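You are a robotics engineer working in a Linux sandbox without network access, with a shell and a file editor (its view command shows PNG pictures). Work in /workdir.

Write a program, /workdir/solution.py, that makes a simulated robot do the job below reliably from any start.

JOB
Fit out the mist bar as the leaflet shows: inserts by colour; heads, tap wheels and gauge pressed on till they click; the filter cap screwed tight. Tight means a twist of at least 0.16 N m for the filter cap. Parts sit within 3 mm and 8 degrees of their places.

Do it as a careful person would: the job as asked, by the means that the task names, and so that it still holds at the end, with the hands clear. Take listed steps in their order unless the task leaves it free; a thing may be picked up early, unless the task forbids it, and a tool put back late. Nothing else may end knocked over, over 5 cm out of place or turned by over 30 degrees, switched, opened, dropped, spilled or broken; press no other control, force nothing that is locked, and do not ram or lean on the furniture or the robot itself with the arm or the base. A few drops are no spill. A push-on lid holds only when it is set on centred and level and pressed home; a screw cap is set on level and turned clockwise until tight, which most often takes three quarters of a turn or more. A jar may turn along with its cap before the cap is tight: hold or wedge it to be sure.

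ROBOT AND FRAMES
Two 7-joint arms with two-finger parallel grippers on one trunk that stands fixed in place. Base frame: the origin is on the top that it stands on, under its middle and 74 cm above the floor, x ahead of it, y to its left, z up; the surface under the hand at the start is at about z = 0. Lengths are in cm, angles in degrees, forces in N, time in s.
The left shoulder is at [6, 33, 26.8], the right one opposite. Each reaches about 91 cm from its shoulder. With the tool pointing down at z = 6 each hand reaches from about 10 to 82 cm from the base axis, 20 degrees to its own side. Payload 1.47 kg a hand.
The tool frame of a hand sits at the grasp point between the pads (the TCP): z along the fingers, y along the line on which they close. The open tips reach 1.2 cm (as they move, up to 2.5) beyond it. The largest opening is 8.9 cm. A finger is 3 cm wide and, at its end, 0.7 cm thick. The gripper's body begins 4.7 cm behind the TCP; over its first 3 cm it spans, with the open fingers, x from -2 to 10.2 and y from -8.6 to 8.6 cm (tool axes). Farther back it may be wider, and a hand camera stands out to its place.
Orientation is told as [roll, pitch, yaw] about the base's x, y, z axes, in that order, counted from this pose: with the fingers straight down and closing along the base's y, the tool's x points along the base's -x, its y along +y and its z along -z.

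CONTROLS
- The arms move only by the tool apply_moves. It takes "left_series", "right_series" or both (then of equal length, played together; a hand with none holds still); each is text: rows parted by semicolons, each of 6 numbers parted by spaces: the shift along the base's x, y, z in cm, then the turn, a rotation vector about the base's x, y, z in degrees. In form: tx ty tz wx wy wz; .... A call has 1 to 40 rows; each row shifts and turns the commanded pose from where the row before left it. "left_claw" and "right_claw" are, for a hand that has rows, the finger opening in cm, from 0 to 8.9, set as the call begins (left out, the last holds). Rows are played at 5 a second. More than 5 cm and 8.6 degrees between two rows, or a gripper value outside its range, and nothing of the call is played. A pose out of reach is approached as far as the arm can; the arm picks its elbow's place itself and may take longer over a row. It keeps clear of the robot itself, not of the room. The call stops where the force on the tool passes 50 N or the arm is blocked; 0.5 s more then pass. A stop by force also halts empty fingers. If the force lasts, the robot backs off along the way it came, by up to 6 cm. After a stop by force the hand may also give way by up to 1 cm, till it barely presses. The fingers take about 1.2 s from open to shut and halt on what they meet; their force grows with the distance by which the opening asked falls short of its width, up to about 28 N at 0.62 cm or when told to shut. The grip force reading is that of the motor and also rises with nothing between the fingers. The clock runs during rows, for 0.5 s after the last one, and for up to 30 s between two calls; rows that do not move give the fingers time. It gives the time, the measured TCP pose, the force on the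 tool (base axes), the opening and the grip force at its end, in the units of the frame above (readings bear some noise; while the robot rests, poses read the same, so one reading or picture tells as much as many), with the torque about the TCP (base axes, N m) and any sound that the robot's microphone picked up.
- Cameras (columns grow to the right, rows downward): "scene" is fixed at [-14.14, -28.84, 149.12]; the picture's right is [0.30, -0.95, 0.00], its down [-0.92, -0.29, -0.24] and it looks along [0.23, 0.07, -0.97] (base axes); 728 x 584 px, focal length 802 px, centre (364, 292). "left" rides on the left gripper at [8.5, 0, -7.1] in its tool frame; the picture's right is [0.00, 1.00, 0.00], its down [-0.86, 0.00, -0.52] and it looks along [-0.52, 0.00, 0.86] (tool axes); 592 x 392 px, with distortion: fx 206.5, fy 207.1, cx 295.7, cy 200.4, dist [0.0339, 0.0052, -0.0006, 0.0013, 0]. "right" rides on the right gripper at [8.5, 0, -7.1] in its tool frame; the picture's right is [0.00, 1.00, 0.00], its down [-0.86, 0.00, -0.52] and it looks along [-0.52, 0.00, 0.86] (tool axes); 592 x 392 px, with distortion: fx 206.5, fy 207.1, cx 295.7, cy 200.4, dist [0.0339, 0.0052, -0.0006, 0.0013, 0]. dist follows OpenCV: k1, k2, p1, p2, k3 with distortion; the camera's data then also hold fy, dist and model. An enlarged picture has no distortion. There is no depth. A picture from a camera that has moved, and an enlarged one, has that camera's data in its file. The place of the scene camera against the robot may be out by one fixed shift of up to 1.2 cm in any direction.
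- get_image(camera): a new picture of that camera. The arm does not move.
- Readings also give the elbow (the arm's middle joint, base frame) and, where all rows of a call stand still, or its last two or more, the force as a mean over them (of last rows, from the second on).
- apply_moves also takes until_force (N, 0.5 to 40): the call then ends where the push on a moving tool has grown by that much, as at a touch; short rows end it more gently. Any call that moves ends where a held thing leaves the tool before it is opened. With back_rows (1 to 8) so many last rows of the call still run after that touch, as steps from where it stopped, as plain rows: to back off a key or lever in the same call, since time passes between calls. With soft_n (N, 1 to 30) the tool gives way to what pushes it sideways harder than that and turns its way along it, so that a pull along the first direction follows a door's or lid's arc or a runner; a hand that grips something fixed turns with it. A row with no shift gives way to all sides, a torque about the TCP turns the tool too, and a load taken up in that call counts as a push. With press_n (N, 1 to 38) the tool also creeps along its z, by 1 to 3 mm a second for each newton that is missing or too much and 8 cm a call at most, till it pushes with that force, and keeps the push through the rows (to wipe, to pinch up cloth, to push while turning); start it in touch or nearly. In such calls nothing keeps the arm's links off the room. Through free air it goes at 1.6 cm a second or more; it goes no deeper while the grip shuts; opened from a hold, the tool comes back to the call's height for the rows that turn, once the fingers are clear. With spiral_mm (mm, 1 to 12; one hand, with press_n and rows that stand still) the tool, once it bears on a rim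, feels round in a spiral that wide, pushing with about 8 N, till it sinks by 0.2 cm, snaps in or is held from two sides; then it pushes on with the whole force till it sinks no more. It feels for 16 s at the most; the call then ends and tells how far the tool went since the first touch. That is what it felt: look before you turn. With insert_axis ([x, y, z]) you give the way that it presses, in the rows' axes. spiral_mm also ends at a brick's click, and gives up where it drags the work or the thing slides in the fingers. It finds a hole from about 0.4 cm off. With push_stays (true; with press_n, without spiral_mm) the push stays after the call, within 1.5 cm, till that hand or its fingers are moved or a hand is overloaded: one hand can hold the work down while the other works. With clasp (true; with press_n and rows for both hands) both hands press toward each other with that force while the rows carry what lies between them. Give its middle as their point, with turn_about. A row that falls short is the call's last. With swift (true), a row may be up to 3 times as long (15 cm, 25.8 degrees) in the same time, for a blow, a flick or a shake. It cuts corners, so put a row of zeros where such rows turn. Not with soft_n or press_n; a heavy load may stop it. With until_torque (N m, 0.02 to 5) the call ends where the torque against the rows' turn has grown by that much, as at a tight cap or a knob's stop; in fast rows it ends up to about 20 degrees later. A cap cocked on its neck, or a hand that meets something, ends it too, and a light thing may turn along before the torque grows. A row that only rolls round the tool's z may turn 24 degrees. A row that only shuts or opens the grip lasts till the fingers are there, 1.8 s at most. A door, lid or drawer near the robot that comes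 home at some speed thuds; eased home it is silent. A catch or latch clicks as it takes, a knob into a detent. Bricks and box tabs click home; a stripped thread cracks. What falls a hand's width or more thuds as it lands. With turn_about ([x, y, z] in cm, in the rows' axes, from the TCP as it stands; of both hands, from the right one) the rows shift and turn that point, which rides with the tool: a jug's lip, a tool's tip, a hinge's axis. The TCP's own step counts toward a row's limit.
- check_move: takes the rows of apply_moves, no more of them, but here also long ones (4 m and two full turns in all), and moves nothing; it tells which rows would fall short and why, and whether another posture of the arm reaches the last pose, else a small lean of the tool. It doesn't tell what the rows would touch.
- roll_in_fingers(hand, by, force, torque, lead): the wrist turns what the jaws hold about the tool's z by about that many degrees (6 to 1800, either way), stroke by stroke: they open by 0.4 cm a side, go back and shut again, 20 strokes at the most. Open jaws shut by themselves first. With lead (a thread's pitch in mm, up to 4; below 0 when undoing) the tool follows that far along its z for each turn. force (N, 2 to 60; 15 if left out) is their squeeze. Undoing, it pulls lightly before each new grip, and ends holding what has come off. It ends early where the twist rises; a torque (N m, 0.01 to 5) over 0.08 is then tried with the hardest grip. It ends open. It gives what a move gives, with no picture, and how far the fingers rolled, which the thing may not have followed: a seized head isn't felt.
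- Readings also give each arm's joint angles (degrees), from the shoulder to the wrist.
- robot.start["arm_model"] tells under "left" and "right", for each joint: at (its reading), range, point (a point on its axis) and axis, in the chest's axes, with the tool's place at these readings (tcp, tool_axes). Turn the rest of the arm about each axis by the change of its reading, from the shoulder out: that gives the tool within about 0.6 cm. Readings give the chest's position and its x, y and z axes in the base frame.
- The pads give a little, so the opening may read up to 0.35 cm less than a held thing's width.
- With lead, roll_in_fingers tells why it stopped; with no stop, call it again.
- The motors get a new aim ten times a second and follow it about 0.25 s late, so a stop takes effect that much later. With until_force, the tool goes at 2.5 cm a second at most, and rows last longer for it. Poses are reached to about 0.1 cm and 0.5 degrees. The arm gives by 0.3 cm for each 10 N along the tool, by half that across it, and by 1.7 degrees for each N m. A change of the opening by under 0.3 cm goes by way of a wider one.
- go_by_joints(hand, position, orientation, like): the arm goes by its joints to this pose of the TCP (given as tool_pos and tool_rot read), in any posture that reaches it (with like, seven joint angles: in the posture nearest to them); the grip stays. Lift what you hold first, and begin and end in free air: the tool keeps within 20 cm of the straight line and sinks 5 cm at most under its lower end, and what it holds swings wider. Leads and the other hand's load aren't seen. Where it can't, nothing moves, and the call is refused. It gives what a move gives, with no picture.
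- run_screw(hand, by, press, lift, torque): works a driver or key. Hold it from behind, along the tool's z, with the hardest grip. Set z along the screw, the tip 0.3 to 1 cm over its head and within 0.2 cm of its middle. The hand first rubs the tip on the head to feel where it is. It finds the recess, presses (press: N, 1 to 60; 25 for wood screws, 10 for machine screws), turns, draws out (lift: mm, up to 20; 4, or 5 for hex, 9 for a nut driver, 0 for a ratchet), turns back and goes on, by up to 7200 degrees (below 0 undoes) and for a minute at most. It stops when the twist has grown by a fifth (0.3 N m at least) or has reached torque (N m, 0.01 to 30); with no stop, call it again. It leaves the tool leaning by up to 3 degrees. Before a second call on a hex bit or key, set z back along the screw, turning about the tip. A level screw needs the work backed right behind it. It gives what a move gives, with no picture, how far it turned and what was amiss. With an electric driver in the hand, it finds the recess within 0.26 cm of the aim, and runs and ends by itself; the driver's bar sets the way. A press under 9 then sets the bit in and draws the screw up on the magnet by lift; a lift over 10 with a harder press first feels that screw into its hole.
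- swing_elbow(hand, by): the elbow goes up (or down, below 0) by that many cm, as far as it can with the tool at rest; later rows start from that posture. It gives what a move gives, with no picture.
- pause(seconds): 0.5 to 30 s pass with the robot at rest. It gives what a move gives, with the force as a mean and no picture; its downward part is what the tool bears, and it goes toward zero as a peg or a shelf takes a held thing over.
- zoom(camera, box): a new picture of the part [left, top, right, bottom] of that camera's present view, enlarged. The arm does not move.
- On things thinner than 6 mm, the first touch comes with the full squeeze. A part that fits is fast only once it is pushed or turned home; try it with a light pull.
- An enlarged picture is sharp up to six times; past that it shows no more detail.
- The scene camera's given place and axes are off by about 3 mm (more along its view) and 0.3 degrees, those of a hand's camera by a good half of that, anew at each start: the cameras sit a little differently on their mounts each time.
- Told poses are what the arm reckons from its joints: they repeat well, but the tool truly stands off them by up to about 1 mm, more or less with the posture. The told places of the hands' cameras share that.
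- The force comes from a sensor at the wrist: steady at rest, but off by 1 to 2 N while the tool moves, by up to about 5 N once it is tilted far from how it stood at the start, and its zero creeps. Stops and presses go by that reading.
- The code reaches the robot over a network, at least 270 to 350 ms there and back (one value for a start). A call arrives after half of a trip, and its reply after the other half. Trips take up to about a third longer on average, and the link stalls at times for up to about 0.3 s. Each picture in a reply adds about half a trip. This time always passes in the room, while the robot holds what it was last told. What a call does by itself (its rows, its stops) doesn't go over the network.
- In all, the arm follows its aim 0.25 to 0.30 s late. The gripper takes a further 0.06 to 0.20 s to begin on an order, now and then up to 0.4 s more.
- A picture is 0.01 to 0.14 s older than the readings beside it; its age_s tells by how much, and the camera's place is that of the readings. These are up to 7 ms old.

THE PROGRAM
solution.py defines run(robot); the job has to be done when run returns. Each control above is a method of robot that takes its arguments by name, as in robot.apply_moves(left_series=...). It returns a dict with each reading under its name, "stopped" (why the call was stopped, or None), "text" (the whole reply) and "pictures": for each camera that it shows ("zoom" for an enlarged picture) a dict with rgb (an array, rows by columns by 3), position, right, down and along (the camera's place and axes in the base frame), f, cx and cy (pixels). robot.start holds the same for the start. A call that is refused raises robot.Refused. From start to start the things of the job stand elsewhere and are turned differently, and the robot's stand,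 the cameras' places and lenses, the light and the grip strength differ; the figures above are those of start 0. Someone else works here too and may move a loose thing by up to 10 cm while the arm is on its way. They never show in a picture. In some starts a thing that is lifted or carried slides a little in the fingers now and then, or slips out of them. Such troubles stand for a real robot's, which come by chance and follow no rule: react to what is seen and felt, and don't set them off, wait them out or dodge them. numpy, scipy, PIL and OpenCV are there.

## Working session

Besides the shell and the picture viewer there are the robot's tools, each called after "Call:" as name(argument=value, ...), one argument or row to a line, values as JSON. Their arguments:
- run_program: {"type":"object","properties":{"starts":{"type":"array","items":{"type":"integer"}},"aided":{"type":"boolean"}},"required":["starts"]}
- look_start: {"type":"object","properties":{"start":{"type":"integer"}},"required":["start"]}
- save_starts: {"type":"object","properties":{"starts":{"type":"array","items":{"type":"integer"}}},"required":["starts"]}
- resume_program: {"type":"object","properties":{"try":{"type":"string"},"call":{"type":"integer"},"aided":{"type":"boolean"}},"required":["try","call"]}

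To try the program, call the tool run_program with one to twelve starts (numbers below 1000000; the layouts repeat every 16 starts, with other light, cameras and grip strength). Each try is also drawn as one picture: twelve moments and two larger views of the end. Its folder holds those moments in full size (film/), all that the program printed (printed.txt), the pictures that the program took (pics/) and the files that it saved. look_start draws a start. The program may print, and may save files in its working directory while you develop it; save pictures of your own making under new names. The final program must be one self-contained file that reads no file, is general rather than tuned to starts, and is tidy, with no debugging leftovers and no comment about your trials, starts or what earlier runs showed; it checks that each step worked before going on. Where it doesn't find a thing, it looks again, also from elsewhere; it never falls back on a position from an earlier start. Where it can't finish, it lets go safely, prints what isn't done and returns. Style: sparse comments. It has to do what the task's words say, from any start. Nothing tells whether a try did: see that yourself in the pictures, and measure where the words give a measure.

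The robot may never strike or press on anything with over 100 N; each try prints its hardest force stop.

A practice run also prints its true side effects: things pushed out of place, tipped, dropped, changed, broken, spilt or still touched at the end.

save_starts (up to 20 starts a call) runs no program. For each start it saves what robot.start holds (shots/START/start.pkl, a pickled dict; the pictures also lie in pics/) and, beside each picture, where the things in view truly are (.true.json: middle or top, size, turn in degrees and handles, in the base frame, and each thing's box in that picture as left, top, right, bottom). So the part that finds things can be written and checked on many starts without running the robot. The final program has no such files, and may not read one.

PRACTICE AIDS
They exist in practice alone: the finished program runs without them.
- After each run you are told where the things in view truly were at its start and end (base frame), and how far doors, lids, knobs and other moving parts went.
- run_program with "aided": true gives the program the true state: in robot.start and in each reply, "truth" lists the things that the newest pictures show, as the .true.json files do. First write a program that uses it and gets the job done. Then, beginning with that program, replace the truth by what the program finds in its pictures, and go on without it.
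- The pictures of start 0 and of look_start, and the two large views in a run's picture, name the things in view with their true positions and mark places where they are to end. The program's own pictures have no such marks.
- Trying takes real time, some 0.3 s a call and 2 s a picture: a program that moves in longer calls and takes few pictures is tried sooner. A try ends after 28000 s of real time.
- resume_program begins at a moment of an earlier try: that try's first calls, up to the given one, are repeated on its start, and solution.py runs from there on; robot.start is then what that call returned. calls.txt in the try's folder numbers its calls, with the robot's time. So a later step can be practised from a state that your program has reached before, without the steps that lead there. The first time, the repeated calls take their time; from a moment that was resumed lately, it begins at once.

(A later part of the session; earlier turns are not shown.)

```bash
cd /workdir/dev; wc -l *.py build.sh; cat build.sh; cat p1_head.py p2_shapes.py
```

```text
   72 base.py
   43 dbg.py
   52 dims.py
   19 e1.py
   32 e2.py
    9 e3.py
   18 e4.py
   44 e5.py
   57 e6.py
   13 e7.py
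   14 ids.py
    6 lib.py
    7 mont.py
   54 p1_head.py
  180 p2_shapes.py
  171 p3_view.py
  270 p4_scene.py
  198 p5_arm.py
  101 p6_grasp.py
  372 p7_job.py
   29 t_col.py
   38 t_det.py
   20 t_dims.py
   27 t_leaf.py
   22 t_plan.py
   10 truth.py
   14 util.py
    1 build.sh
 1893 total
cd /workdir/dev; cat p[1-8]_*.py > ../solution.py; [ "$1" = final ] || cat dbg.py >> ../solution.py; cd /tmp; python3 -c "exec(open('/workdir/solution.py').read())"
"""Fits out the seedling mist bar: tap wheels, inserts, heads, gauge, filter screen, filter cap.

Lengths are in cm, angles in degrees, forces in N.
"""
import itertools
from dataclasses import dataclass, field
from functools import cached_property, lru_cache

import cv2
import numpy as np
from scipy.ndimage import gaussian_filter1d
from scipy.spatial import ConvexHull
from scipy.spatial.transform import Rotation

UP = np.array([0.0, 0.0, 1.0])


def unit(v):
    v = np.asarray(v, float)
    return v / (np.linalg.norm(v, axis=-1, keepdims=True) + 1e-12)


def heading(deg):
    return np.array([np.cos(np.radians(deg)), np.sin(np.radians(deg)), 0.0])


def bearing(v):
    return np.degrees(np.arctan2(v[1], v[0]))


def turned(deg):
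    return (deg + 180.0) % 360.0 - 180.0


def angle(a, b):
    return np.degrees(np.arccos(np.clip(np.dot(a, b), -1, 1)))


def spin(rotvec):
    return Rotation.from_rotvec(rotvec).as_matrix()


def flat(a, b):
    return float(np.hypot(a[0] - b[0], a[1] - b[1]))



def ramp(x, low, high):
    return np.clip((x - low) / (high - low), 0, 1)


def ring(centre, r, count=16):
    t = np.linspace(0, 2 * np.pi, count, endpoint=False)
    return centre + r * np.c_[np.cos(t), np.sin(t), 0 * t]


# ---------------------------------------------------------------- shapes

TONES = ("green", "red", "blue", "yellow", "black", "white")


class Shape:
    """A solid of revolution: rings of (height, radius, tone of the surface up to the next ring)."""

    def __init__(self, tone, rings, band, tips, creases=(), bore=None):
        self.tone = tone
        self.z, self.r = np.array([r[:2] for r in rings], float).T
        self.tones = [r[2] for r in rings[:-1]]
        self.band = band  # heights between which the pads can hold it
        self.tips = tips  # height of the fingertips in the grip that fits it
        self.bore = bore  # shares of the radius inside and outside the hole in its underside
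        self.creases = dict(creases)
        self.height, self.radius = self.z.max(), self.r.max()
        self.normals = unit(np.c_[np.diff(self.z), -np.diff(self.r)])

    def exposed(self, points, eye):
        sight = points[:, None] + unit(eye - points)[:, None] * np.arange(0.15, 6, 0.2)[:, None]
        radius = np.interp(sight[..., 2], self.z + 1e-6 * np.arange(len(self.z)), self.r, left=0, right=0)
        return (np.hypot(sight[..., 0], sight[..., 1]) > radius - 0.02).all(1)

    @cached_property
    def skin(self):
        """Patches of the coloured surface as (points, normals scaled by area, tones)."""
        patches = []
        for i, tone in enumerate(self.tones):
            length = np.hypot(self.z[i + 1] - self.z[i], self.r[i + 1] - self.r[i])
            count = int(np.ceil(length / min(0.45, self.radius / 2.5))) if tone else 0
            for f in (np.arange(count) + 0.5) / max(count, 1):
                z, r = np.interp(f, (0, 1), self.z[i:i + 2]), np.interp(f, (0, 1), self.r[i:i + 2])
                patches.append((ring(UP * z, r), ring(UP * self.normals[i, 1], self.normals[i, 0]) * r * length / count,
                                np.full(16, TONES.index(tone))))
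        return tuple(np.concatenate(column) for column in zip(*patches))


def plug(tone, r, h, low, high, tips, bore=None):
    return Shape(tone, [(0, 0, tone), (0, r - low, tone), (low, r, tone), (h - high, r, tone),
                        (h, r - high, tone), (h, 0, None)], (low, h - high), tips, bore=bore)


INSERTS = ("red", "blue", "yellow")
SHAPES = {
    "wheel": plug("green", 1.2, 1.72, 0.1, 0.2, tips=0.5, bore=(0.2, 0.68)),
    **{colour: plug(colour, 0.6, 3.0, 0.13, 0.13, tips=1.95) for colour in INSERTS},
    "head": Shape("black", [(0, 0, "black"), (0, 1.35, "black"), (0.05, 1.4, "black"), (3.3, 1.4, "black"),
                            (3.6, 1.1, "black"), (3.6, 0.45, "black"), (4.6, 0.45, "yellow"),
                            (4.6, 0.5, "yellow"), (4.75, 0.65, "yellow"), (5.25, 0.65, "yellow"),
                            (5.4, 0.5, "yellow"), (5.4, 0, None)], (0.1, 3.3), tips=1.6),
    "gauge": Shape("white", [(0, 0, "yellow"), (0, 1.3, "yellow"), (1.4, 1.3, None), (1.4, 1.8, None),
                             (2.55, 1.8, None), (2.7, 1.68, "white"), (2.7, 0, None)], (1.45, 2.55), tips=1.1,
                   creases={5: "white"}),
    "screen": Shape("white", [(0, 0, "white"), (0, 1.1, "white"), (0.1, 1.2, "white"), (0.3, 1.2, None),
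                              (3.9, 1.2, "white"), (4.08, 1.2, "white"), (4.2, 1.08, "white"), (4.2, 0, None)],
                    (0.1, 4.1), tips=3.05, creases={4: "white"}),
    "cap": plug("black", 2.46, 3.2, 0.06, 0.3, tips=1.6, bore=(0.6, 0.88)),
}


@dataclass(eq=False)
class Solid:
    kind: str
    centre: np.ndarray
    axis: np.ndarray = field(default_factory=UP.copy)
    score: float = 0.0

    @property
    def shape(self):
        return SHAPES[self.kind]

    @property
    def lean(self):
        return angle(self.axis, UP)

    @property
    def depth(self):
        """How far it reaches below its centre."""
        rise = (self.shape.z - self.shape.height / 2) * self.axis[2]
        return float(np.max(self.shape.r * np.hypot(*self.axis[:2]) - rise))

    def at(self, height):
        return self.centre + self.axis * (height - self.shape.height / 2)

    def moved(self, rotation, shift):
        return Solid(self.kind, rotation @ self.centre + shift, rotation @ self.axis, self.score)

    def flipped(self):
        return Solid(self.kind, self.centre, -self.axis, self.score)

    def frame(self, toward):
        u = toward - self.axis * (toward @ self.axis)
        if np.linalg.norm(u) < 1e-6:
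            u = np.cross(self.axis, [0.6, 0.8, 0.1])
        return np.array([unit(u), np.cross(self.axis, unit(u)), self.axis])

    @property
    def corners(self):
        local = np.concatenate([ring(UP * z, r) for z, r in zip(self.shape.z[1:-1], self.shape.r[1:-1])])
        return self.at(0) + local @ self.frame(UP)

    def distance(self, points):
        d = points - self.centre
        along = d @ self.axis
        side = np.linalg.norm(d - along[..., None] * self.axis, axis=-1) - self.shape.radius
        end = np.abs(along) - self.shape.height / 2
        return np.hypot(np.maximum(side, 0), np.maximum(end, 0)) + np.minimum(np.maximum(side, end), 0)

    def skin(self, eye):
        """Visible patches as (points, apparent areas, tones)."""
        frame = self.frame(eye - self.at(0))
        local_eye = frame @ (eye - self.at(0))
        points, normals, tones = self.shape.skin
        areas = (normals * unit(local_eye - points)).sum(1)
        keep = areas > 0
        keep[keep] = self.shape.exposed(points[keep], local_eye)
        return self.at(0) + points[keep] @ frame, areas[keep], tones[keep]

    def edges(self, eye):
        """Visible outline and creases as (points, tangents, outward directions, tones)."""
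        s, foot = self.shape, self.at(0)
        frame = self.frame(eye - foot)
        local_eye = frame @ (eye - foot)
        normal, step, out = s.normals, np.clip(s.radius / 9, 0.08, 0.2), []

        def facing(k, cos):
            return normal[k, 0] * (local_eye[0] * cos - s.r[k]) + normal[k, 1] * (local_eye[2] - s.z[k])

        def add(z, r, t, tangent, outward, tone):
            e = np.c_[np.cos(t), np.sin(t), 0 * t]
            along = np.cross(UP, e) if tangent is None else e * tangent[0] + UP * tangent[1]
            edge = (e * np.reshape(r, (-1, 1)) + UP * np.reshape(z, (-1, 1)), along, e * outward[0] + UP * outward[1])
            if tone:
                out.append((*edge, np.full(len(t), TONES.index(tone))))

        for i in range(1, len(s.z) - 1):
            t = np.linspace(0, 2 * np.pi, int(2 * np.pi * s.r[i] / step), endpoint=False)
            below, above = facing(i - 1, np.cos(t)) > 0, facing(i, np.cos(t)) > 0
            if normal[i - 1, 0] * normal[i, 1] - normal[i - 1, 1] * normal[i, 0] > 1e-6:
                for seen, k in ((below & ~above, i - 1), (above & ~below, i)):
                    add(s.z[i], s.r[i], t[seen], None, normal[i - 1] + normal[i], s.tones[k])
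            if i in s.creases:
                add(s.z[i], s.r[i], t[below & above], None, (normal[i, 1], -normal[i, 0]), s.creases[i])
            if normal[i, 0] > 1e-6 and abs(facing(i, 0)) < normal[i, 0] * local_eye[0]:
                side = np.arccos(-facing(i, 0) / (normal[i, 0] * local_eye[0]))
                n = int((s.z[i + 1] - s.z[i]) * unit(local_eye)[0] / step + 0.5)
                f = np.tile((np.arange(n) + 0.5) / max(n, 1), 2)
                add(s.z[i] + f * (s.z[i + 1] - s.z[i]), s.r[i] + f * (s.r[i + 1] - s.r[i]),
                    np.repeat([side, -side], n), (-normal[i, 1], normal[i, 0]), normal[i], s.tones[i])
        points, tangents, outward, tones = (np.concatenate(column) for column in zip(*out))
        keep = s.exposed(points, local_eye)
        return foot + points[keep] @ frame, tangents[keep] @ frame, outward[keep] @ frame, tones[keep]


def standing(kind, foot):
    return Solid(kind, foot + UP * SHAPES[kind].height / 2)


class Block:
    """A convex obstacle."""

    def __init__(self, *corners):
        self.corners = np.vstack(corners)
        self.centre = self.corners.mean(0)
        self.faces = np.unique(ConvexHull(self.corners).equations.round(6), axis=0)

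    def distance(self, points):
        return (points @ self.faces[:, :3].T + self.faces[:, 3]).max(-1)


def pillar(foot, r, height):
    return Block(ring(foot - UP, r), ring(foot + UP * height, r))


def circle(centre, r, tone, sign=1):
    e = ring(0, 1, int(20 + 16 * r))
    return centre + r * e, np.cross(UP, e), sign * e, np.full(len(e), TONES.index(tone))
```

```bash
cd /workdir/dev; cat p3_view.py p4_scene.py
```

```text
# ---------------------------------------------------------------- pictures and model fitting

TONE_MIX = np.array([[-1, 1, 0], [1, -1, 0], [-1, 0, 1], [0.5, 0.5, -1], [-0.5, -0.4, -0.1], [-0.3, 0, 1.3]])


def tone_maps(contrast):
    r, g, b = np.moveaxis(contrast, -1, 0)
    green = ramp(2 * g - r - b, 0.25, 0.45) * ramp(g - r, 0.1, 0.2)
    blue = ramp(b - r, 0.55, 0.75) * ramp(b - g, 0.25, 0.4)
    red = ramp(r - g, 0.2, 0.4)
    yellow = ramp((r + g) / 2 - b, 0.25, 0.5) * ramp(g, -0.8, -0.5) * (1 - red) * (1 - green)
    neutral = (1 - green) * (1 - blue)
    black = ramp(1.5 * (b - r) - r, 0.75, 1.05) * ramp(-r, 0.2, 0.45) * neutral
    white = ramp(b - r, 0.17, 0.3) * ramp(r, -0.3, -0.1) * neutral
    return np.stack([green, red, blue, yellow, black, white]).astype(np.float32)


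class View:
    """A picture and its camera; `fix` is the correction of the camera's mount (shift, turn)."""

    def __init__(self, picture, fix=None):
        rgb = np.asarray(picture["rgb"])
        self.f = np.array([picture["f"], picture.get("fy", picture["f"])], float)
        self.c = np.array([picture["cx"], picture["cy"]], float) - 0.5
        if picture.get("dist") is not None:
            lens = np.array([[self.f[0], 0, self.c[0]], [0, self.f[1], self.c[1]], [0, 0, 1]])
            rgb = cv2.undistort(rgb, lens, np.array(picture["dist"], float))
        self.rgb = rgb.astype(np.float32)
        self.size = np.array(rgb.shape[1::-1])
        self.told_eye = np.array(picture["position"], float)
        self.told_axes = np.array([picture["right"], picture["down"], picture["along"]], float)
        self.fix = np.zeros(6) if fix is None else fix
        self.hand, self.fixtures = [], []

    @property
    def eye(self):
        return self.told_eye + self.fix[:3] @ self.told_axes

    @property
    def axes(self):
        return self.told_axes + np.cross(self.fix[3:] @ self.told_axes, self.told_axes)

    def project(self, points):
        q = (points - self.eye) @ self.axes.T
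        return self.c + self.f * q[..., :2] / np.maximum(q[..., 2:], 0.5)

    def ray(self, uv):
        q = (np.asarray(uv, float) - self.c) / self.f
        return unit(np.concatenate([q, np.ones_like(q[..., :1])], -1) @ self.axes)

    def ground(self, uv, z):
        d = self.ray(uv)
        return self.eye + d * (z - self.eye[2]) / np.minimum(d[..., 2:], -0.02)

    def scale(self, point):
        return self.f[0] / max((point - self.eye) @ self.axes[2], 0.5)

    def inside(self, uv, margin=0):
        return ((uv >= margin) & (uv <= self.size - 1 - margin)).all(-1)

    def pixels(self, uv):
        col, row = np.moveaxis(np.clip(uv.round().astype(int), 0, self.size - 1), -1, 0)
        return row, col

    def cover(self, things, grow=2):
        mask = np.zeros(self.rgb.shape[:2], np.uint8)
        for thing in things:
            corners = thing.corners
            ahead = (corners - self.eye) @ self.axes[2]
            if ahead.max() > 2:
                near, far = np.nonzero((ahead[:, None] < 2) & (ahead > 2))
                cut = ((2 - ahead[near]) / (ahead[far] - ahead[near]))[:, None]
                corners = np.vstack([corners[ahead > 2], corners[near] * (1 - cut) + corners[far] * cut])
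                cv2.fillConvexPoly(mask, cv2.convexHull(self.project(corners).round().astype(np.int32)), 1)
        return cv2.dilate(mask, np.ones((2 * grow + 1,) * 2, np.uint8)) > 0

    @cached_property
    def logs(self):
        return np.log(cv2.GaussianBlur(self.rgb, (0, 0), 0.8) + 10)

    @cached_property
    def wood(self):
        logs = self.logs[::3, ::3].reshape(-1, 3)
        warm = (logs[:, 0] - logs[:, 2] > 0.33) & (logs[:, 1] > np.percentile(logs[:, 1], 85) - 0.7)
        return np.median(logs[warm] if warm.any() else logs, axis=0)

    @cached_property
    def masked(self):
        return self.cover(self.fixtures + self.hand)

    @cached_property
    def plain_tones(self):
        return tone_maps(self.logs - self.wood)

    @cached_property
    def tones(self):
        """How much each pixel looks like each tone, against the surface around it."""
        shrink = max(1.0, 0.45 * self.scale(self.ground(self.size / 2, 0)))
        filled = np.where(self.masked[..., None], self.wood, self.logs).astype(np.float32)
        small = cv2.resize(filled, None, fx=1 / shrink, fy=1 / shrink, interpolation=cv2.INTER_AREA)
        around = cv2.medianBlur((small * 45).clip(0, 255).astype(np.uint8), 29).astype(np.float32) / 45
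        return tone_maps(self.logs - cv2.resize(around, tuple(map(int, self.size))))

    def visible(self, edges, hidden):
        uv = self.project(edges[0])
        keep = self.inside(uv, 4) & ~hidden[self.pixels(uv)]
        return tuple(column[keep] for column in edges)

    def measure(self, edges, reach):
        """Offsets (px) from the model's edges to the picture's, their weights, and px per cm of shift."""
        points, tangents, outward, tones = edges
        uv = self.project(points)
        tangent = unit(self.project(points + 0.01 * tangents) - uv)
        normal = tangent[:, ::-1] * [1, -1]
        normal *= np.where(((self.project(points + 0.01 * outward) - uv) * normal).sum(1) < 0, -1, 1)[:, None]
        s = np.arange(-np.ceil(reach) - 3, np.ceil(reach) + 3.1, 0.5)
        colour = 0
        for aside in (-1.2, 0, 1.2):
            at = ((uv + aside * tangent)[:, None] + s[:, None] * normal[:, None]).astype(np.float32)
            colour = colour + cv2.remap(self.rgb, at, None, cv2.INTER_LINEAR, borderMode=cv2.BORDER_REPLICATE) / 3
        tone = np.einsum("nmk,nk->nm", np.log(colour + 12), TONE_MIX[tones])
        fall = -gaussian_filter1d(tone, 2.0, axis=1, order=1) * 2
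        peak = (np.minimum(fall, 0.1 + 0.3 * fall) * (np.abs(s) <= reach) * (1 - 0.5 * (s / reach) ** 2)).argmax(1)
        rows = np.arange(len(uv))
        strength = fall[rows, peak]
        slope = np.linalg.norm(gaussian_filter1d(colour, 1.6, axis=1, order=1), axis=-1)
        near = np.abs(np.arange(len(s)) - peak[:, None]) <= 3
        top = np.clip((slope * near).argmax(1), 1, len(s) - 2)
        a, b, c = (slope[rows, top + k] for k in (-1, 0, 1))
        offset = s[top] + 0.5 * np.clip((c - a) / (2 * np.maximum(2 * b - a - c, 1e-6)), -0.5, 0.5)
        weight = np.clip((strength - 0.015) / 0.025, 0, 1) * (b >= np.maximum(a, c))
        gain = np.stack([((self.project(points + 0.01 * e) - uv) * normal).sum(1) for e in np.eye(3)], 1) / 0.01
        return offset, weight, gain


def robust(offset, weight, reach):
    return weight * np.clip(1 - (offset / (0.6 * reach + 0.8)) ** 2, 0, 1) ** 2


def fit_solid(solid, views, spread, reach, axes=np.eye(3), occluders=()):
    """Moves a copy of the solid onto the pictures' edges.

    `spread` is the prior on shift (cm) and turn (degrees) along `axes`; `reach` is the first search
    distance (cm). The copy's score is the share of its outline that was found.
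    """
    s = Solid(solid.kind, solid.centre, solid.axis)
    basis = np.kron(np.eye(2), axes)
    prior = basis @ np.diag(1 / np.r_[spread[:3], np.radians(spread[3:])] ** 2) @ basis.T
    hidden = [v.cover(occluders) for v in views]
    moved = np.zeros(6)
    for shrink in (1, 1, 0.7, 0.5, 0.35, 0.25, 0.15, 0.1, 0, 0):
        normal, pull, found, total = prior.copy(), -prior @ moved, 0.0, 0
        for view, mask in zip(views, hidden):
            edges = view.visible(s.edges(view.eye), mask)
            if len(edges[0]) < 8:
                continue
            px = float(np.clip(reach * shrink * view.scale(s.centre), 2.0, 45.0))
            offset, weight, gain = view.measure(edges, px)
            w = robust(offset, weight, px) / (len(offset) * (0.15 + 0.02 * px) ** 2)
            jac = np.c_[gain, np.cross(edges[0] - s.centre, gain)]
            normal += jac.T @ (jac * w[:, None])
            pull += jac.T @ (offset * w)
            found += (weight * (np.abs(offset) < 1.2)).sum()
            total += len(offset)
        step = np.linalg.solve(normal, pull)
        moved += step
        s.centre, s.axis = s.centre + step[:3], spin(step[3:]) @ s.axis
        s.score = found / max(total, 1)
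    return s



# ---------------------------------------------------------------- finding things

LEVELS = (0.0, 0.9)  # the table and the boards on it
PITCH, BAR_TOP, SOCKET_TOP, STEM_TOP, NECK_TOP = 4.4, 3.0, 4.5, 4.15, 5.6
STEM_ROW, GAUGE_STEM, NECK = -4.4, (-2.1, 13.8), (-2.1, 19.2)
SHEET_WIDTH, SHEET_HEIGHT, SHEET_DEPTH = 42.0, 26.3, 15.2


class Bar:
    """The origin lies under the middle socket; y runs along the sockets toward the filter."""

    def __init__(self, origin, yaw, colours):
        self.origin, self.yaw, self.colours = origin, yaw, colours

    def at(self, x, y, z=0.0):
        return self.origin + x * heading(self.yaw) + y * heading(self.yaw + 90) + z * UP

    def box(self, xs, ys, top):
        return Block([self.at(*corner) for corner in itertools.product(xs, ys, (-1, top))])

    def blocks(self):
        return [self.box((-7.5, 3.1), (-12.9, 23.5), 0.6), self.box((-6.9, 2.7), (-12.0, 22.4), BAR_TOP),
                self.box((0, 4.3), (18.2, 20.2), 2.6), self.box((-1, 1), (-9.8, 9.8), SOCKET_TOP),
                self.box((-4.8, -4.0), (-9.2, 9.2), STEM_TOP), pillar(self.at(*GAUGE_STEM), 0.5, STEM_TOP),
                pillar(self.at(*NECK), 2.05, NECK_TOP)]

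    def edges(self):
        neck = self.at(*NECK, NECK_TOP)
        circles = [circle(neck, 1.84, "red"), circle(neck, 1.51, "red", -1)]
        for k, colour in enumerate(self.colours):
            circles += [circle(self.at(0, (k - 2) * PITCH, BAR_TOP), 1.74, colour),
                        circle(self.at(0, (k - 2) * PITCH, SOCKET_TOP - 0.03), 0.645, "black")]
        return tuple(np.concatenate(column) for column in zip(*circles))


def fit_bar(bar, views, spread, reach, occluders=(), fix=None):
    """Returns the bar moved onto the pictures' edges and the share of them found.

    `fix`, the mount correction that the views share, is refined in place if given.
    """
    bar = Bar(bar.origin, bar.yaw, bar.colours)
    mount = [0.2] * 3 + [np.radians(0.25)] * 3 if fix is not None else [1e-5] * 6
    prior = np.diag(1 / np.r_[spread, spread, spread / 12, mount] ** 2)
    hidden = [v.cover(list(occluders) + v.hand) for v in views]
    moved = np.zeros(9)
    for shrink in (1, 1, 0.7, 0.5, 0.3, 0.2, 0, 0):
        normal, pull, found, total = prior.copy(), -prior @ moved, 0.0, 0
        for view, mask in zip(views, hidden):
            edges = view.visible(bar.edges(), mask)
            if len(edges[0]) < 12:
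                continue
            px = float(np.clip(reach * shrink * view.scale(edges[0].mean(0)), 2.0, 30.0))
            offset, weight, gain = view.measure(edges, px)
            w = robust(offset, weight, px) / (max(len(offset), 100) * (0.1 + 0.02 * px) ** 2)
            jac = np.c_[gain[:, :2], np.cross(edges[0] - bar.origin, gain)[:, 2], -gain @ view.told_axes.T,
                        -np.cross(edges[0] - view.eye, gain) @ view.told_axes.T]
            normal += jac.T @ (jac * w[:, None])
            pull += jac.T @ (offset * w)
            found += (weight * (np.abs(offset) < 1.2)).sum()
            total += len(offset)
        step = np.linalg.solve(normal, pull)
        moved += step
        bar.origin, bar.yaw = bar.origin + np.r_[step[:2], 0], bar.yaw + np.degrees(step[2])
        if fix is not None:
            fix += step[3:]
    return bar, found / max(total, 30)


def outlines(likeness):
    return cv2.findContours((likeness > 0.5).astype(np.uint8), cv2.RETR_EXTERNAL, cv2.CHAIN_APPROX_NONE)[0]


def mean_seen(views, points, value):
    """The mean of value(view, row, col) over the views that show each point; nan where none does."""
    total, count = 0.0, 0.0
    for view in views:
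        uv = view.project(points)
        seen = view.inside(uv)
        total, count = total + seen * value(view, *view.pixels(uv)), count + seen
    return np.where(count > 0, total / np.maximum(count, 1), np.nan)


def find_bar(views):
    """Looks for five coloured discs in a row."""
    discs = []
    for view, colour in itertools.product(views, INSERTS):
        for outline in outlines(view.plain_tones[TONES.index(colour)]):
            if len(outline) > 30 and view.inside(outline[:, 0], 1).all():
                hull = view.ground(cv2.convexHull(outline)[:, 0], BAR_TOP)[:, :2].astype(np.float32)
                centre, radius = cv2.minEnclosingCircle(hull)
                if 1.45 < radius < 2.0 and cv2.contourArea(hull) > 5:
                    discs.append((np.r_[centre, 0], colour))
    spots = np.array([spot for spot, _ in discs])
    best, least = None, 0.8
    for a, b in itertools.permutations(spots, 2):
        if abs(flat(a, b) - 4 * PITCH) < 0.8:
            misses = np.linalg.norm(np.linspace(a, b, 5)[:, None] - spots, axis=-1)
            bar = Bar((a + b) / 2, bearing(b - a) - 90, [discs[i][1] for i in misses.argmin(1)])
            stems = np.array([bar.at(STEM_ROW, y, BAR_TOP) for y in np.arange(-10, 22, 0.5)])
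            metal = mean_seen(views, stems, greyness)
            if misses.min(1).max() < least and np.nansum(metal) > 0.5 * len(stems):
                best, least = bar, misses.min(1).max()
    return best


def greyness(view, row, col):
    contrast = view.logs[row, col] - view.wood
    return ramp(contrast[..., 2] - contrast[..., 0], 0.15, 0.35)


def find_leaflet(views, bar):
    """The leaning sheet behind the bar, by the step from wood to paper along its foot and sides."""
    def step(points, inward):
        inner, outer = (mean_seen(views, points + s * inward, greyness) for s in (1, -1))
        return np.nan_to_num(inner - outer).mean(-1)

    middle, rise = bar.at(0, 0), np.array([SHEET_DEPTH, 0, SHEET_HEIGHT]) / SHEET_HEIGHT
    gaps, across = np.arange(4, 26, 0.2), np.arange(-14, 14.1)[:, None]
    feet = []
    for yaw in bar.yaw + np.arange(-16, 16.1):
        line = middle + gaps[:, None, None] * heading(yaw) + across * heading(yaw + 90) + 0.3 * UP
        scores = step(line, 0.35 * heading(yaw)) + step(line, 0.7 * heading(yaw))
        feet.append((scores.max() / 2, yaw, gaps[scores.argmax()]))
    score, yaw, gap = max(feet)
    if score < 0.3:
        return []
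    back, side = heading(yaw), heading(yaw + 90)
    shifts, heights = np.arange(-15, 15, 0.2), np.arange(1, 9, 0.5)[:, None]
    slope = middle + gap * back + shifts[:, None, None] * side + heights * (rise[0] * back + UP)
    scores = sum(step(slope + s * SHEET_WIDTH / 2 * side, -s * 0.5 * side) for s in (1, -1))
    foot = middle + (gap - 0.2) * back + shifts[scores.argmax()] * side
    section = (-UP, 0.4 * UP, SHEET_DEPTH * back + SHEET_HEIGHT * UP, (SHEET_DEPTH + 1) * back - UP)
    return [Block([foot + s * (SHEET_WIDTH / 2 + 0.2) * side + p for s in (1, -1) for p in section])]


def find_cloth(views):
    """The heap of yellow cloth, as a mound."""
    heaps = []
    for view in views:
        for outline in outlines(1.6 * cv2.blur(view.plain_tones[TONES.index("yellow")], (7, 7))):
            rim = view.ground(cv2.convexHull(outline)[:, 0], 1.5)[:, :2].astype(np.float32)
            if len(rim) > 5 and cv2.contourArea(outline) > 60 * view.scale(np.r_[rim.mean(0), 0]) ** 2:
                heaps.append((view.inside(outline[:, 0], 2).mean(), cv2.contourArea(outline), rim))
    if not heaps:
        return []
    rim = max(heaps, key=lambda heap: heap[:2])[2]
    rim = np.c_[rim + 1.5 * unit(rim - rim.mean(0)), np.zeros(len(rim))]
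    return [Block(rim - UP, rim + 3 * UP, 0.5 * (rim + rim.mean(0)) + 10 * UP)]


def match(solid, views, span):
    """Slides the solid over its support to where its colours fit best, and scores that."""
    steps = np.arange(-span, span + 0.01, 0.225)
    shifts = np.array([(x, y, 0) for x, y in itertools.product(steps, steps)])
    around, main, scores = ring(0, 1)[:, :2], TONES.index(solid.shape.tone), []
    for view in views:
        centre = view.project(solid.centre)
        if not view.inside(centre, solid.shape.radius * view.scale(solid.centre)):
            continue
        points, areas, tones = solid.skin(view.eye)
        if not (tones == main).any():
            scores.append(np.zeros(len(shifts)))
            continue
        uv, slide = view.project(points), (view.project(solid.centre + shifts) - centre)[:, None]
        row, col = view.pixels(uv + slide)
        filled = view.tones[tones, row, col] @ areas / areas.sum()
        clear = 1 - ramp(view.masked[row, col] @ areas / areas.sum(), 0.6, 0.9)
        body = uv[tones == main]
        row, col = view.pixels(body[(body @ around.T).argmax(0)] + around * (0.3 * view.scale(solid.centre) + 1) + slide)
        spill = (view.tones[main, row, col] * ~view.masked[row, col]).mean(1)
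        scores.append((filled - spill) * clear)
    if not scores:
        return Solid(solid.kind, solid.centre, solid.axis, -1.0)
    scores = np.sort(scores, axis=0)
    total = (scores[1:] if len(scores) > 2 else scores).mean(0)
    return Solid(solid.kind, solid.centre + shifts[total.argmax()], solid.axis, float(total.max()))


def stances(kind, view, uv, level):
    """The ways in which a part could rest on that level so that it shows at that pixel."""
    turns = range(0, 360 if kind in ("head", "gauge") else 180, 20)
    for axis in [UP] + [heading(turn) for turn in turns]:
        solid = Solid(kind, np.zeros(3), axis)
        solid.centre = view.ground(uv, level + solid.depth)
        points, areas, tones = solid.skin(view.eye)
        areas = areas * (tones == TONES.index(solid.shape.tone))
        if areas.any():
            shown = areas @ points / areas.sum()
            solid.centre = solid.centre + view.ground(uv, shown[2]) - shown
            yield solid


def spots(view, kind):
    """Pixels at the middle of patches of the part's colour."""
    shape = SHAPES[kind]
    size = shape.radius * view.scale(view.ground(view.size / 2, 2))
    likeness = view.tones[TONES.index(shape.tone)] * ~view.masked
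    smooth = cv2.GaussianBlur(likeness, (0, 0), 0.6 * size)
    window = np.ones((2 * int(size) + 1,) * 2, np.uint8)
    peaks = (smooth >= cv2.dilate(smooth, window)) & (smooth > 0.33)
    peaks &= cv2.blur(likeness, (int(7 * size + 10),) * 2) < 0.55
    return cv2.connectedComponentsWithStats(peaks.astype(np.uint8))[3][1:]


def overlap(a, b):
    return min(a.distance(b.centre), b.distance(a.centre)) < 0.3


def settle(guess, views):
    """Refines a guess on the outlines, and scores it by colour and outline together."""
    views = [v for v in views if v.inside(v.project(guess.centre))]
    solid = fit_solid(guess, views, [0.5, 0.5, 0.5, 1, 1, 12], 0.45)
    solid.score = match(solid, views, 0).score * (0.3 + 0.7 * solid.score)
    return solid


def find_parts(views, kinds, level=np.mean(LEVELS)):
    """All that looks like a loose part, the most convincing first."""
    found = []
    for kind, view in itertools.product(kinds, views):
        for uv in spots(view, kind):
            rough = view.ground(uv, level + 1.5)
            if not 0 < rough[0] < 80 or any(p.kind == kind and p.score > 0.6 and p.distance(rough) < 0.4 for p in found):
                continue
            guesses = [match(s, views, 0.9) for s in stances(kind, view, uv, level)]
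            ranked = sorted(guesses[1:], key=lambda s: -s.score)
            found += [settle(s, views) for s in guesses[:1] + ranked[:1] if s.score > 0.3]
    kept = []
    for part in sorted(found, key=lambda s: -s.score - 0.05 * s.axis[2]):
        free = all(block.distance(part.centre) > 0 for block in views[0].fixtures)
        if part.score > 0.36 and free and not any(overlap(part, other) for other in kept):
            kept.append(part)
    return kept


def resting(solid, views):
    """Snaps a nearly standing or lying part onto the table or a board."""
    if abs(turned(4 * solid.lean)) > 4 * 8:
        return solid
    axis = UP * np.sign(solid.axis[2]) if abs(solid.axis[2]) > 0.5 else heading(bearing(solid.axis))
    guess = Solid(solid.kind, solid.centre, axis)
    z = min((level + guess.depth for level in LEVELS), key=lambda z: abs(z - solid.centre[2]))
    if abs(z - solid.centre[2]) < 0.6:
        guess.centre = views[0].ground(views[0].project(solid.centre), z)
    return fit_solid(guess, views, [0.3, 0.3, 0.001, 0.01, 0.01, 5], 0.2)


def hollowness(solid, views, height):
    """How much darker the middle of an end face is than its edge; None where no view shows that face."""
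    face, outward = solid.at(height), solid.axis * np.sign(height - 0.1)
    view = max(views, key=lambda v: unit(v.eye - face) @ outward)
    if unit(view.eye - face) @ outward < 0.3:
        return None
    frame = solid.frame(UP)
    middle, edge = (view.logs[view.pixels(view.project(face + ring(0, f * solid.shape.radius) @ frame))].mean(1)
                    for f in solid.shape.bore)
    return float(np.median(edge) - np.percentile(middle, 30))


def roughness(views, points):
    """The strongest edge that the pictures show near each point of the table."""
    worst = np.full(len(points), np.nan)
    for view in views:
        smooth = cv2.GaussianBlur(view.logs, (0, 0), 1.0)
        slope = np.hypot(*np.gradient(smooth, axis=(0, 1))).max(-1) * view.scale(view.ground(view.size / 2, 0))
        uv = view.project(points[:, None] + np.vstack([ring(0, r, 32) for r in np.arange(0, 2.8, 0.25)]))
        worst = np.fmax(worst, np.where(view.inside(uv).all(1), slope[view.pixels(uv)].max(1), np.nan))
    return np.nan_to_num(worst, nan=9.0)
```

```bash
cd /workdir/dev; cat p5_arm.py p6_grasp.py
```

```text
# ---------------------------------------------------------------- arms

TOOL_DOWN = np.diag([-1.0, 1.0, -1.0])
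WIDE_OPEN, PAD_HALF, PAD_LENGTH = 8.9, 1.5, 4.3
SHOULDER, WRIST_BACK, WRIST_ASIDE = 26.8, 27.7, 7.6
GIVE = 0.03  # cm per N along the tool


class Stuck(Exception):
    """A step did not go as planned."""


def attitude(yaw, tilt):
    """Tool axes; a positive tilt raises the camera's side."""
    return spin(UP * np.radians(yaw)) @ TOOL_DOWN @ spin([0, np.radians(tilt), 0])


def series(rows):
    return ";".join(" ".join(f"{v:.4f}" for v in row) for row in rows)


def tip_reach(gap):
    return float(np.interp(gap, (0, 1, 2, 3, 4, 5, 6, 8.9), (2.44, 2.52, 2.53, 2.49, 2.41, 2.29, 2.12, 1.23)))


def hand_pieces(gap):
    """The gripper as (corners in tool axes, margin), fingers first."""
    def piece(zs, xs, near, far, margin):
        return np.array([(x, y, z) for z, ys in zip(zs, (near, far)) for x in xs for y in ys], float), margin

    tip, y, pieces = tip_reach(gap), gap / 2, []
    for s in (1, -1):
        pad, back = s * (y + np.array([0, 0.7])), s * (y + np.array([0.7, 1.3]))
        pieces += [piece((tip, tip - PAD_LENGTH), (-PAD_HALF, PAD_HALF), pad, pad, 0.12),
                   piece((tip - 1, tip - PAD_LENGTH), (-0.8, 0.8), back, back, 0.1),
                   piece((tip - 3.7, tip - 7.3), (-1.5, 1.5), (s * y, s * (y + 2.4)), (0, s * (y + 5.2)), 0.4)]
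    return pieces + [piece((-4.7, -8), (-2, 3.8), (-5.3, 5.3), (-5.3, 5.3), 0.7),
                     piece((-8, -18), (-3.8, 3.8), (-5.3, 5.3), (-5.3, 5.3), 0.8),
                     piece((-18, -31), (-4, 4), (-4, 4), (-4, 4), 1.0),
                     piece((-6.4, -9.8), (3.8, 10.5), (-1.9, 1.9), (-1.9, 1.9), 0.7)]


@lru_cache
def hand_points(gap):
    points, margins = [], []
    for corners, margin in hand_pieces(gap):
        c = corners.reshape(2, 2, 2, 3)
        sizes = [np.linalg.norm(np.diff(c, axis=k), axis=-1).max() for k in range(3)]
        shares = [np.linspace(0, 1, int(size / (0.3 + 1.4 * margin)) + 2) for size in sizes]
        grid = np.array([f for f in itertools.product(*shares) if min(f) == 0 or max(f) == 1])
        a, b, d = (np.c_[1 - f, f] for f in grid.T)
        points.append(np.einsum("ni,nj,nk,ijkl->nl", a, b, d, c))
        margins.append(np.full(len(grid), margin))
    return np.vstack(points), np.concatenate(margins)


class Arm:
    """One arm with its camera. A pose is (x, y, z, yaw, tilt)."""

    def __init__(self, robot, name):
        self.robot, self.name, self.state = robot, name, robot.start
        self.side = 1 if name == "left" else -1
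        shoulder = np.array(robot.start["arm_model"][name]["point"][1], float)
        self.base = (shoulder + robot.start["chest position"]) * [1, 1, 0]
        self.fix = np.zeros(6)
        self.lens = View(robot.start["pictures"][name])
        self.mount = (self.lens.told_eye - self.position) @ self.rotation
        self.mount_axes = self.lens.told_axes @ self.rotation
        self.heard, self.held, self.parked = [], None, False

    def reading(self, key):
        return np.array(self.state[f"{self.name}_{key}"], float)

    @property
    def position(self):
        return self.reading("tool_pos")

    @property
    def rotation(self):
        return Rotation.from_euler("xyz", self.reading("tool_rot"), degrees=True).as_matrix() @ TOOL_DOWN

    @property
    def gap(self):
        return float(self.reading("finger_gap"))

    @property
    def pose(self):
        r = self.rotation
        yaw = bearing(r[:, 1]) - 90
        wound = self.azimuth(self.position) + 180 + self.side * self.reading("joint angles")[6]
        return np.r_[self.position, wound + turned(yaw - wound), np.degrees(np.arctan2(r[2, 0], -r[2, 2]))]

    def azimuth(self, point):
        return bearing(point[:2] - self.base[:2])

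    def twist(self, pose):
        """Yaw against the arm's own direction; the wrist cannot pass through 0 or 360."""
        return (pose[3] - self.azimuth(pose)) % 360

    def wrist(self, pose):
        """The wrist's middle, and the direction from the tool's axis toward it."""
        along = attitude(*pose[3:])[:, 2]
        behind = pose[:3] - WRIST_BACK * along
        elbow = self.base + 52 * UP + 0.2 * (behind - self.base) * [1, 1, 0] - behind
        aside = unit(elbow - along * (elbow @ along))
        return behind + WRIST_ASIDE * aside, aside

    def within_reach(self, pose):
        wrist, aside = self.wrist(pose)
        return (flat(wrist - WRIST_ASIDE * aside, self.base) > 18.3 and 12 < self.twist(pose) < 348
                and np.linalg.norm(wrist - self.base - SHOULDER * UP) < 63.3
                and angle(aside, attitude(*pose[3:])[:, 0]) > 12)

    def clearance(self, pose, gap, obstacles, held=None, floor=-1.0):
        """Room to spare between the hand, with what it holds, and the obstacles."""
        points, margins = hand_points(round(gap, 1))
        extra = held.corners[::2] if held else np.zeros((0, 3))
        points = np.vstack([pose[:3] + np.vstack([points, extra]) @ attitude(*pose[3:]).T, self.wrist(pose)[0]])
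        margins = np.r_[margins, np.full(len(extra), 0.2), 7.0]
        room = np.min(points[:, 2] - margins) - floor
        for thing in obstacles:
            if thing.distance(pose[:3]) < (14 if abs(pose[4]) < 20 else 34):
                room = min(room, np.min(thing.distance(points) - margins))
        return room

    def holding(self):
        return self.held is not None and abs(self.gap - 2 * self.held.shape.radius) < 0.45

    def carried(self):
        return self.held.moved(self.rotation, self.position)

    def path(self, start, goal, stride, turn):
        """Poses from start to goal, swinging about the arm's base."""
        a, b = (np.r_[flat(p, self.base), self.azimuth(p), p[2:]] for p in (start, goal))
        b[3] = b[1] + self.twist(goal)
        length = np.linalg.norm((b - a)[:3] * [1, np.radians(max(a[0], b[0])), 1])
        count = int(max(1, np.ceil(length / stride), np.ceil(np.hypot(*(b - a)[3:]) / turn)))
        steps = a + (b - a) * np.arange(1, count + 1)[:, None] / count
        return [np.r_[(self.base + s[0] * heading(s[1]))[:2], s[2:]] for s in steps]

    def rows(self, goals, stride, turn, rest=0):
        pose, rotation, rows = self.pose, self.rotation, []
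        for goal in goals:
            for step in self.path(pose, np.array(goal, float), stride, turn):
                after = attitude(*step[3:])
                change = Rotation.from_matrix(after @ rotation.T).as_rotvec(degrees=True)
                rows.append(np.r_[step[:3] - pose[:3], change])
                pose, rotation = step, after
            rows += [np.zeros(6)] * rest
        return rows

    def call(self, control, **arguments):
        self.state = getattr(self.robot, control)(**arguments)
        self.heard += [line for line in self.state["text"].splitlines() if line.startswith("heard")]
        return self.state["stopped"]

    def play(self, rows, gap=None, **options):
        if gap is not None:
            options[f"{self.name}_claw"] = float(np.clip(gap, 0, WIDE_OPEN))
        for first in range(0, len(rows), 40):
            stopped = self.call("apply_moves", **{f"{self.name}_series": series(rows[first:first + 40])}, **options)
            if stopped:
                return stopped
        return None

    def go(self, *goals, gap=None):
        """Moves through free air."""
        stopped = self.play(self.rows(goals, 7, 18, rest=1), gap, swift=True)
        if stopped or np.linalg.norm(self.position - goals[-1][:3]) > 1.0:
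            raise Stuck(f"the {self.name} arm fell short of its pose")

    def reaches(self, *goals):
        rows = self.rows(goals, 25, 60)
        return "fall short" not in self.robot.check_move(**{f"{self.name}_series": series(rows)})["text"]

    def feel(self, goal, force, stride=0.5):
        """Moves slowly to the goal; true where a touch ended the move."""
        return bool(self.play(self.rows([goal], stride, 3, rest=1), until_force=force))

    def grip(self, gap):
        self.play([np.zeros(6)] * 3, gap)

    def picture(self, point, zoom):
        """An enlarged picture centred on the point."""
        q = self.mount_axes @ ((point - self.position) @ self.rotation - self.mount)
        half = self.lens.size / 2 / zoom
        centre = np.clip(self.lens.c + self.lens.f * q[:2] / max(q[2], 1.0), half, self.lens.size - half)
        reply = self.robot.zoom(camera=self.name, box=np.r_[centre - half, centre + half].tolist())
        view = View(reply["pictures"]["zoom"], self.fix.copy())
        view.hand = [Block(self.position + corners @ self.rotation.T) for corners, _ in hand_pieces(self.gap)[:6]]
        return view

    def viewpoint(self, point, yaw, tilt, distance):
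        """The pose that shows the point clear of the fingers, in the upper half of the picture."""
        sight = unit(self.mount_axes[2] - 0.44 * self.mount_axes[1])
        return np.r_[point - attitude(yaw, tilt) @ (self.mount + distance * sight), yaw, tilt]


# ---------------------------------------------------------------- grasps

LOWEST_TILT, HIGHEST_TILT = -32, 76


@dataclass
class Grasp:
    arm: Arm
    pose: np.ndarray
    gap: float
    held: Solid  # the part in tool axes
    final_tilt: float  # the tool's tilt for setting it down
    room: float
    merit: float


def down_in_tool(tilt):
    return attitude(0, tilt).T @ -UP


@lru_cache(maxsize=None)
def pad_spot(kind, axis_tilt, first, last):
    """Where on the pads a part is held best when it is turned between two supports.

    `axis_tilt` is the tool's tilt at which the part stands upright; `first` and `last` are the tool's
    tilt and the height of the part's centre over the support. Returns the centre in tool axes and the
    length of the contact.
    """
    shape = SHAPES[kind]
    tip = tip_reach(2 * shape.radius)
    if axis_tilt == last[0] == 0:
        return np.array([0, 0, tip + shape.tips - shape.height / 2]), 1.5
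    centres = np.array([(x, 0, z) for x in np.arange(-3.5, 3.5, 0.1) for z in np.arange(-1, 4.5, 0.1)])
    heights = np.linspace(*shape.band, 30)
    contact = centres[:, None] - (heights - shape.height / 2)[:, None] * down_in_tool(axis_tilt)
    depth = np.minimum(PAD_HALF - np.abs(contact[..., 0]), PAD_LENGTH / 2 - np.abs(contact[..., 2] - tip + PAD_LENGTH / 2))
    length = ramp(depth, 0, 0.3).mean(1) * np.ptp(shape.band)
    spare = np.min([height + (centres - tip * UP) @ down_in_tool(tilt) - PAD_HALF * abs(down_in_tool(tilt)[0])
                    for tilt, height in (first, last)], axis=0)
    best = np.argmax(np.where(spare >= 0.15, np.minimum(length, 1.5) + 0.6 * np.minimum(spare, 0.9), -1))
    return centres[best], float(length[best])


def approaches(part):
    """Yields (part, yaw, rise): the fingers close across the part, and tilting by `rise` rights it."""
    if part.lean < 1:
        yield from ((part, yaw, 0) for yaw in range(0, 360, 15))
    elif part.lean > 179:
        yield from ((part, yaw, rise) for yaw in range(0, 360, 15) for rise in (90, -90))
    else:
        for way in [part, part.flipped()] if part.kind in INSERTS and part.lean > 60 else [part]:
            rise = way.lean if way.lean < 110 else way.lean - 90
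            for aside in (0, 7, -7, 14, -14):
                yield way, bearing(way.axis) + 180 + aside, rise
                yield way, bearing(way.axis) + aside, -rise


def grasps(part, arms, obstacles):
    """The ways to take the part, with the room that each leaves."""
    shape = part.shape
    support = max(level for level in LEVELS if level < max(part.centre[2] - part.depth, 0) + 0.1)
    near = [thing for thing in obstacles if thing.distance(part.centre) < 36]
    for way, yaw, rise in approaches(part):
        for final in (0, -15, -25, -30, 20, 45, 60, 65, 70, 75):
            tilt = final - rise
            if not LOWEST_TILT <= tilt <= HIGHEST_TILT:
                continue
            righted = way.lean < 110
            axis_tilt = final if righted else final + 90 * np.sign(rise)
            centre, contact = pad_spot(part.kind, axis_tilt, (round(tilt), round(part.centre[2] - support, 2)),
                                       (final, shape.height / 2 if righted else shape.radius))
            pose = np.r_[part.centre - attitude(yaw, tilt) @ centre, yaw, tilt]
            able = [arm for arm in arms if arm.within_reach(pose)]
            if contact < 0.35 or not able:
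                continue
            held = Solid(part.kind, centre, -down_in_tool(axis_tilt))
            askew = angle(attitude(yaw, tilt) @ held.axis, way.axis)
            slack = 0.5 * np.ptp(shape.band) * np.sin(np.radians(askew))
            for arm in able:
                for extra in (0.8, 0.5, 0.25):
                    gap = 2 * (shape.radius + extra + slack)
                    room = arm.clearance(pose, gap, near)
                    if room > 0.2:
                        break
                merit = (2 * min(room, 0.5) + extra + 1.5 * min(contact, 1.2) - 0.04 * askew
                         - 0.01 * max(abs(tilt), abs(final)) - 0.01 * flat(pose, arm.base))
                yield Grasp(arm, pose, gap, held, final, room, merit)


def pose_for(held, point, yaw, tilt):
    """The pose that brings the held part's lowest point, under its centre, to the point."""
    carried = held.moved(attitude(yaw, tilt), 0)
    return np.r_[point + UP * carried.depth - carried.centre, yaw, tilt]


def level_tilt(held, near):
    """The tilt, close to `near`, at which the held part stands or lies level."""
    upright = np.degrees(np.arctan2(held.axis[0], -held.axis[2]))
    return near + turned(4 * (upright - near)) / 4
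```

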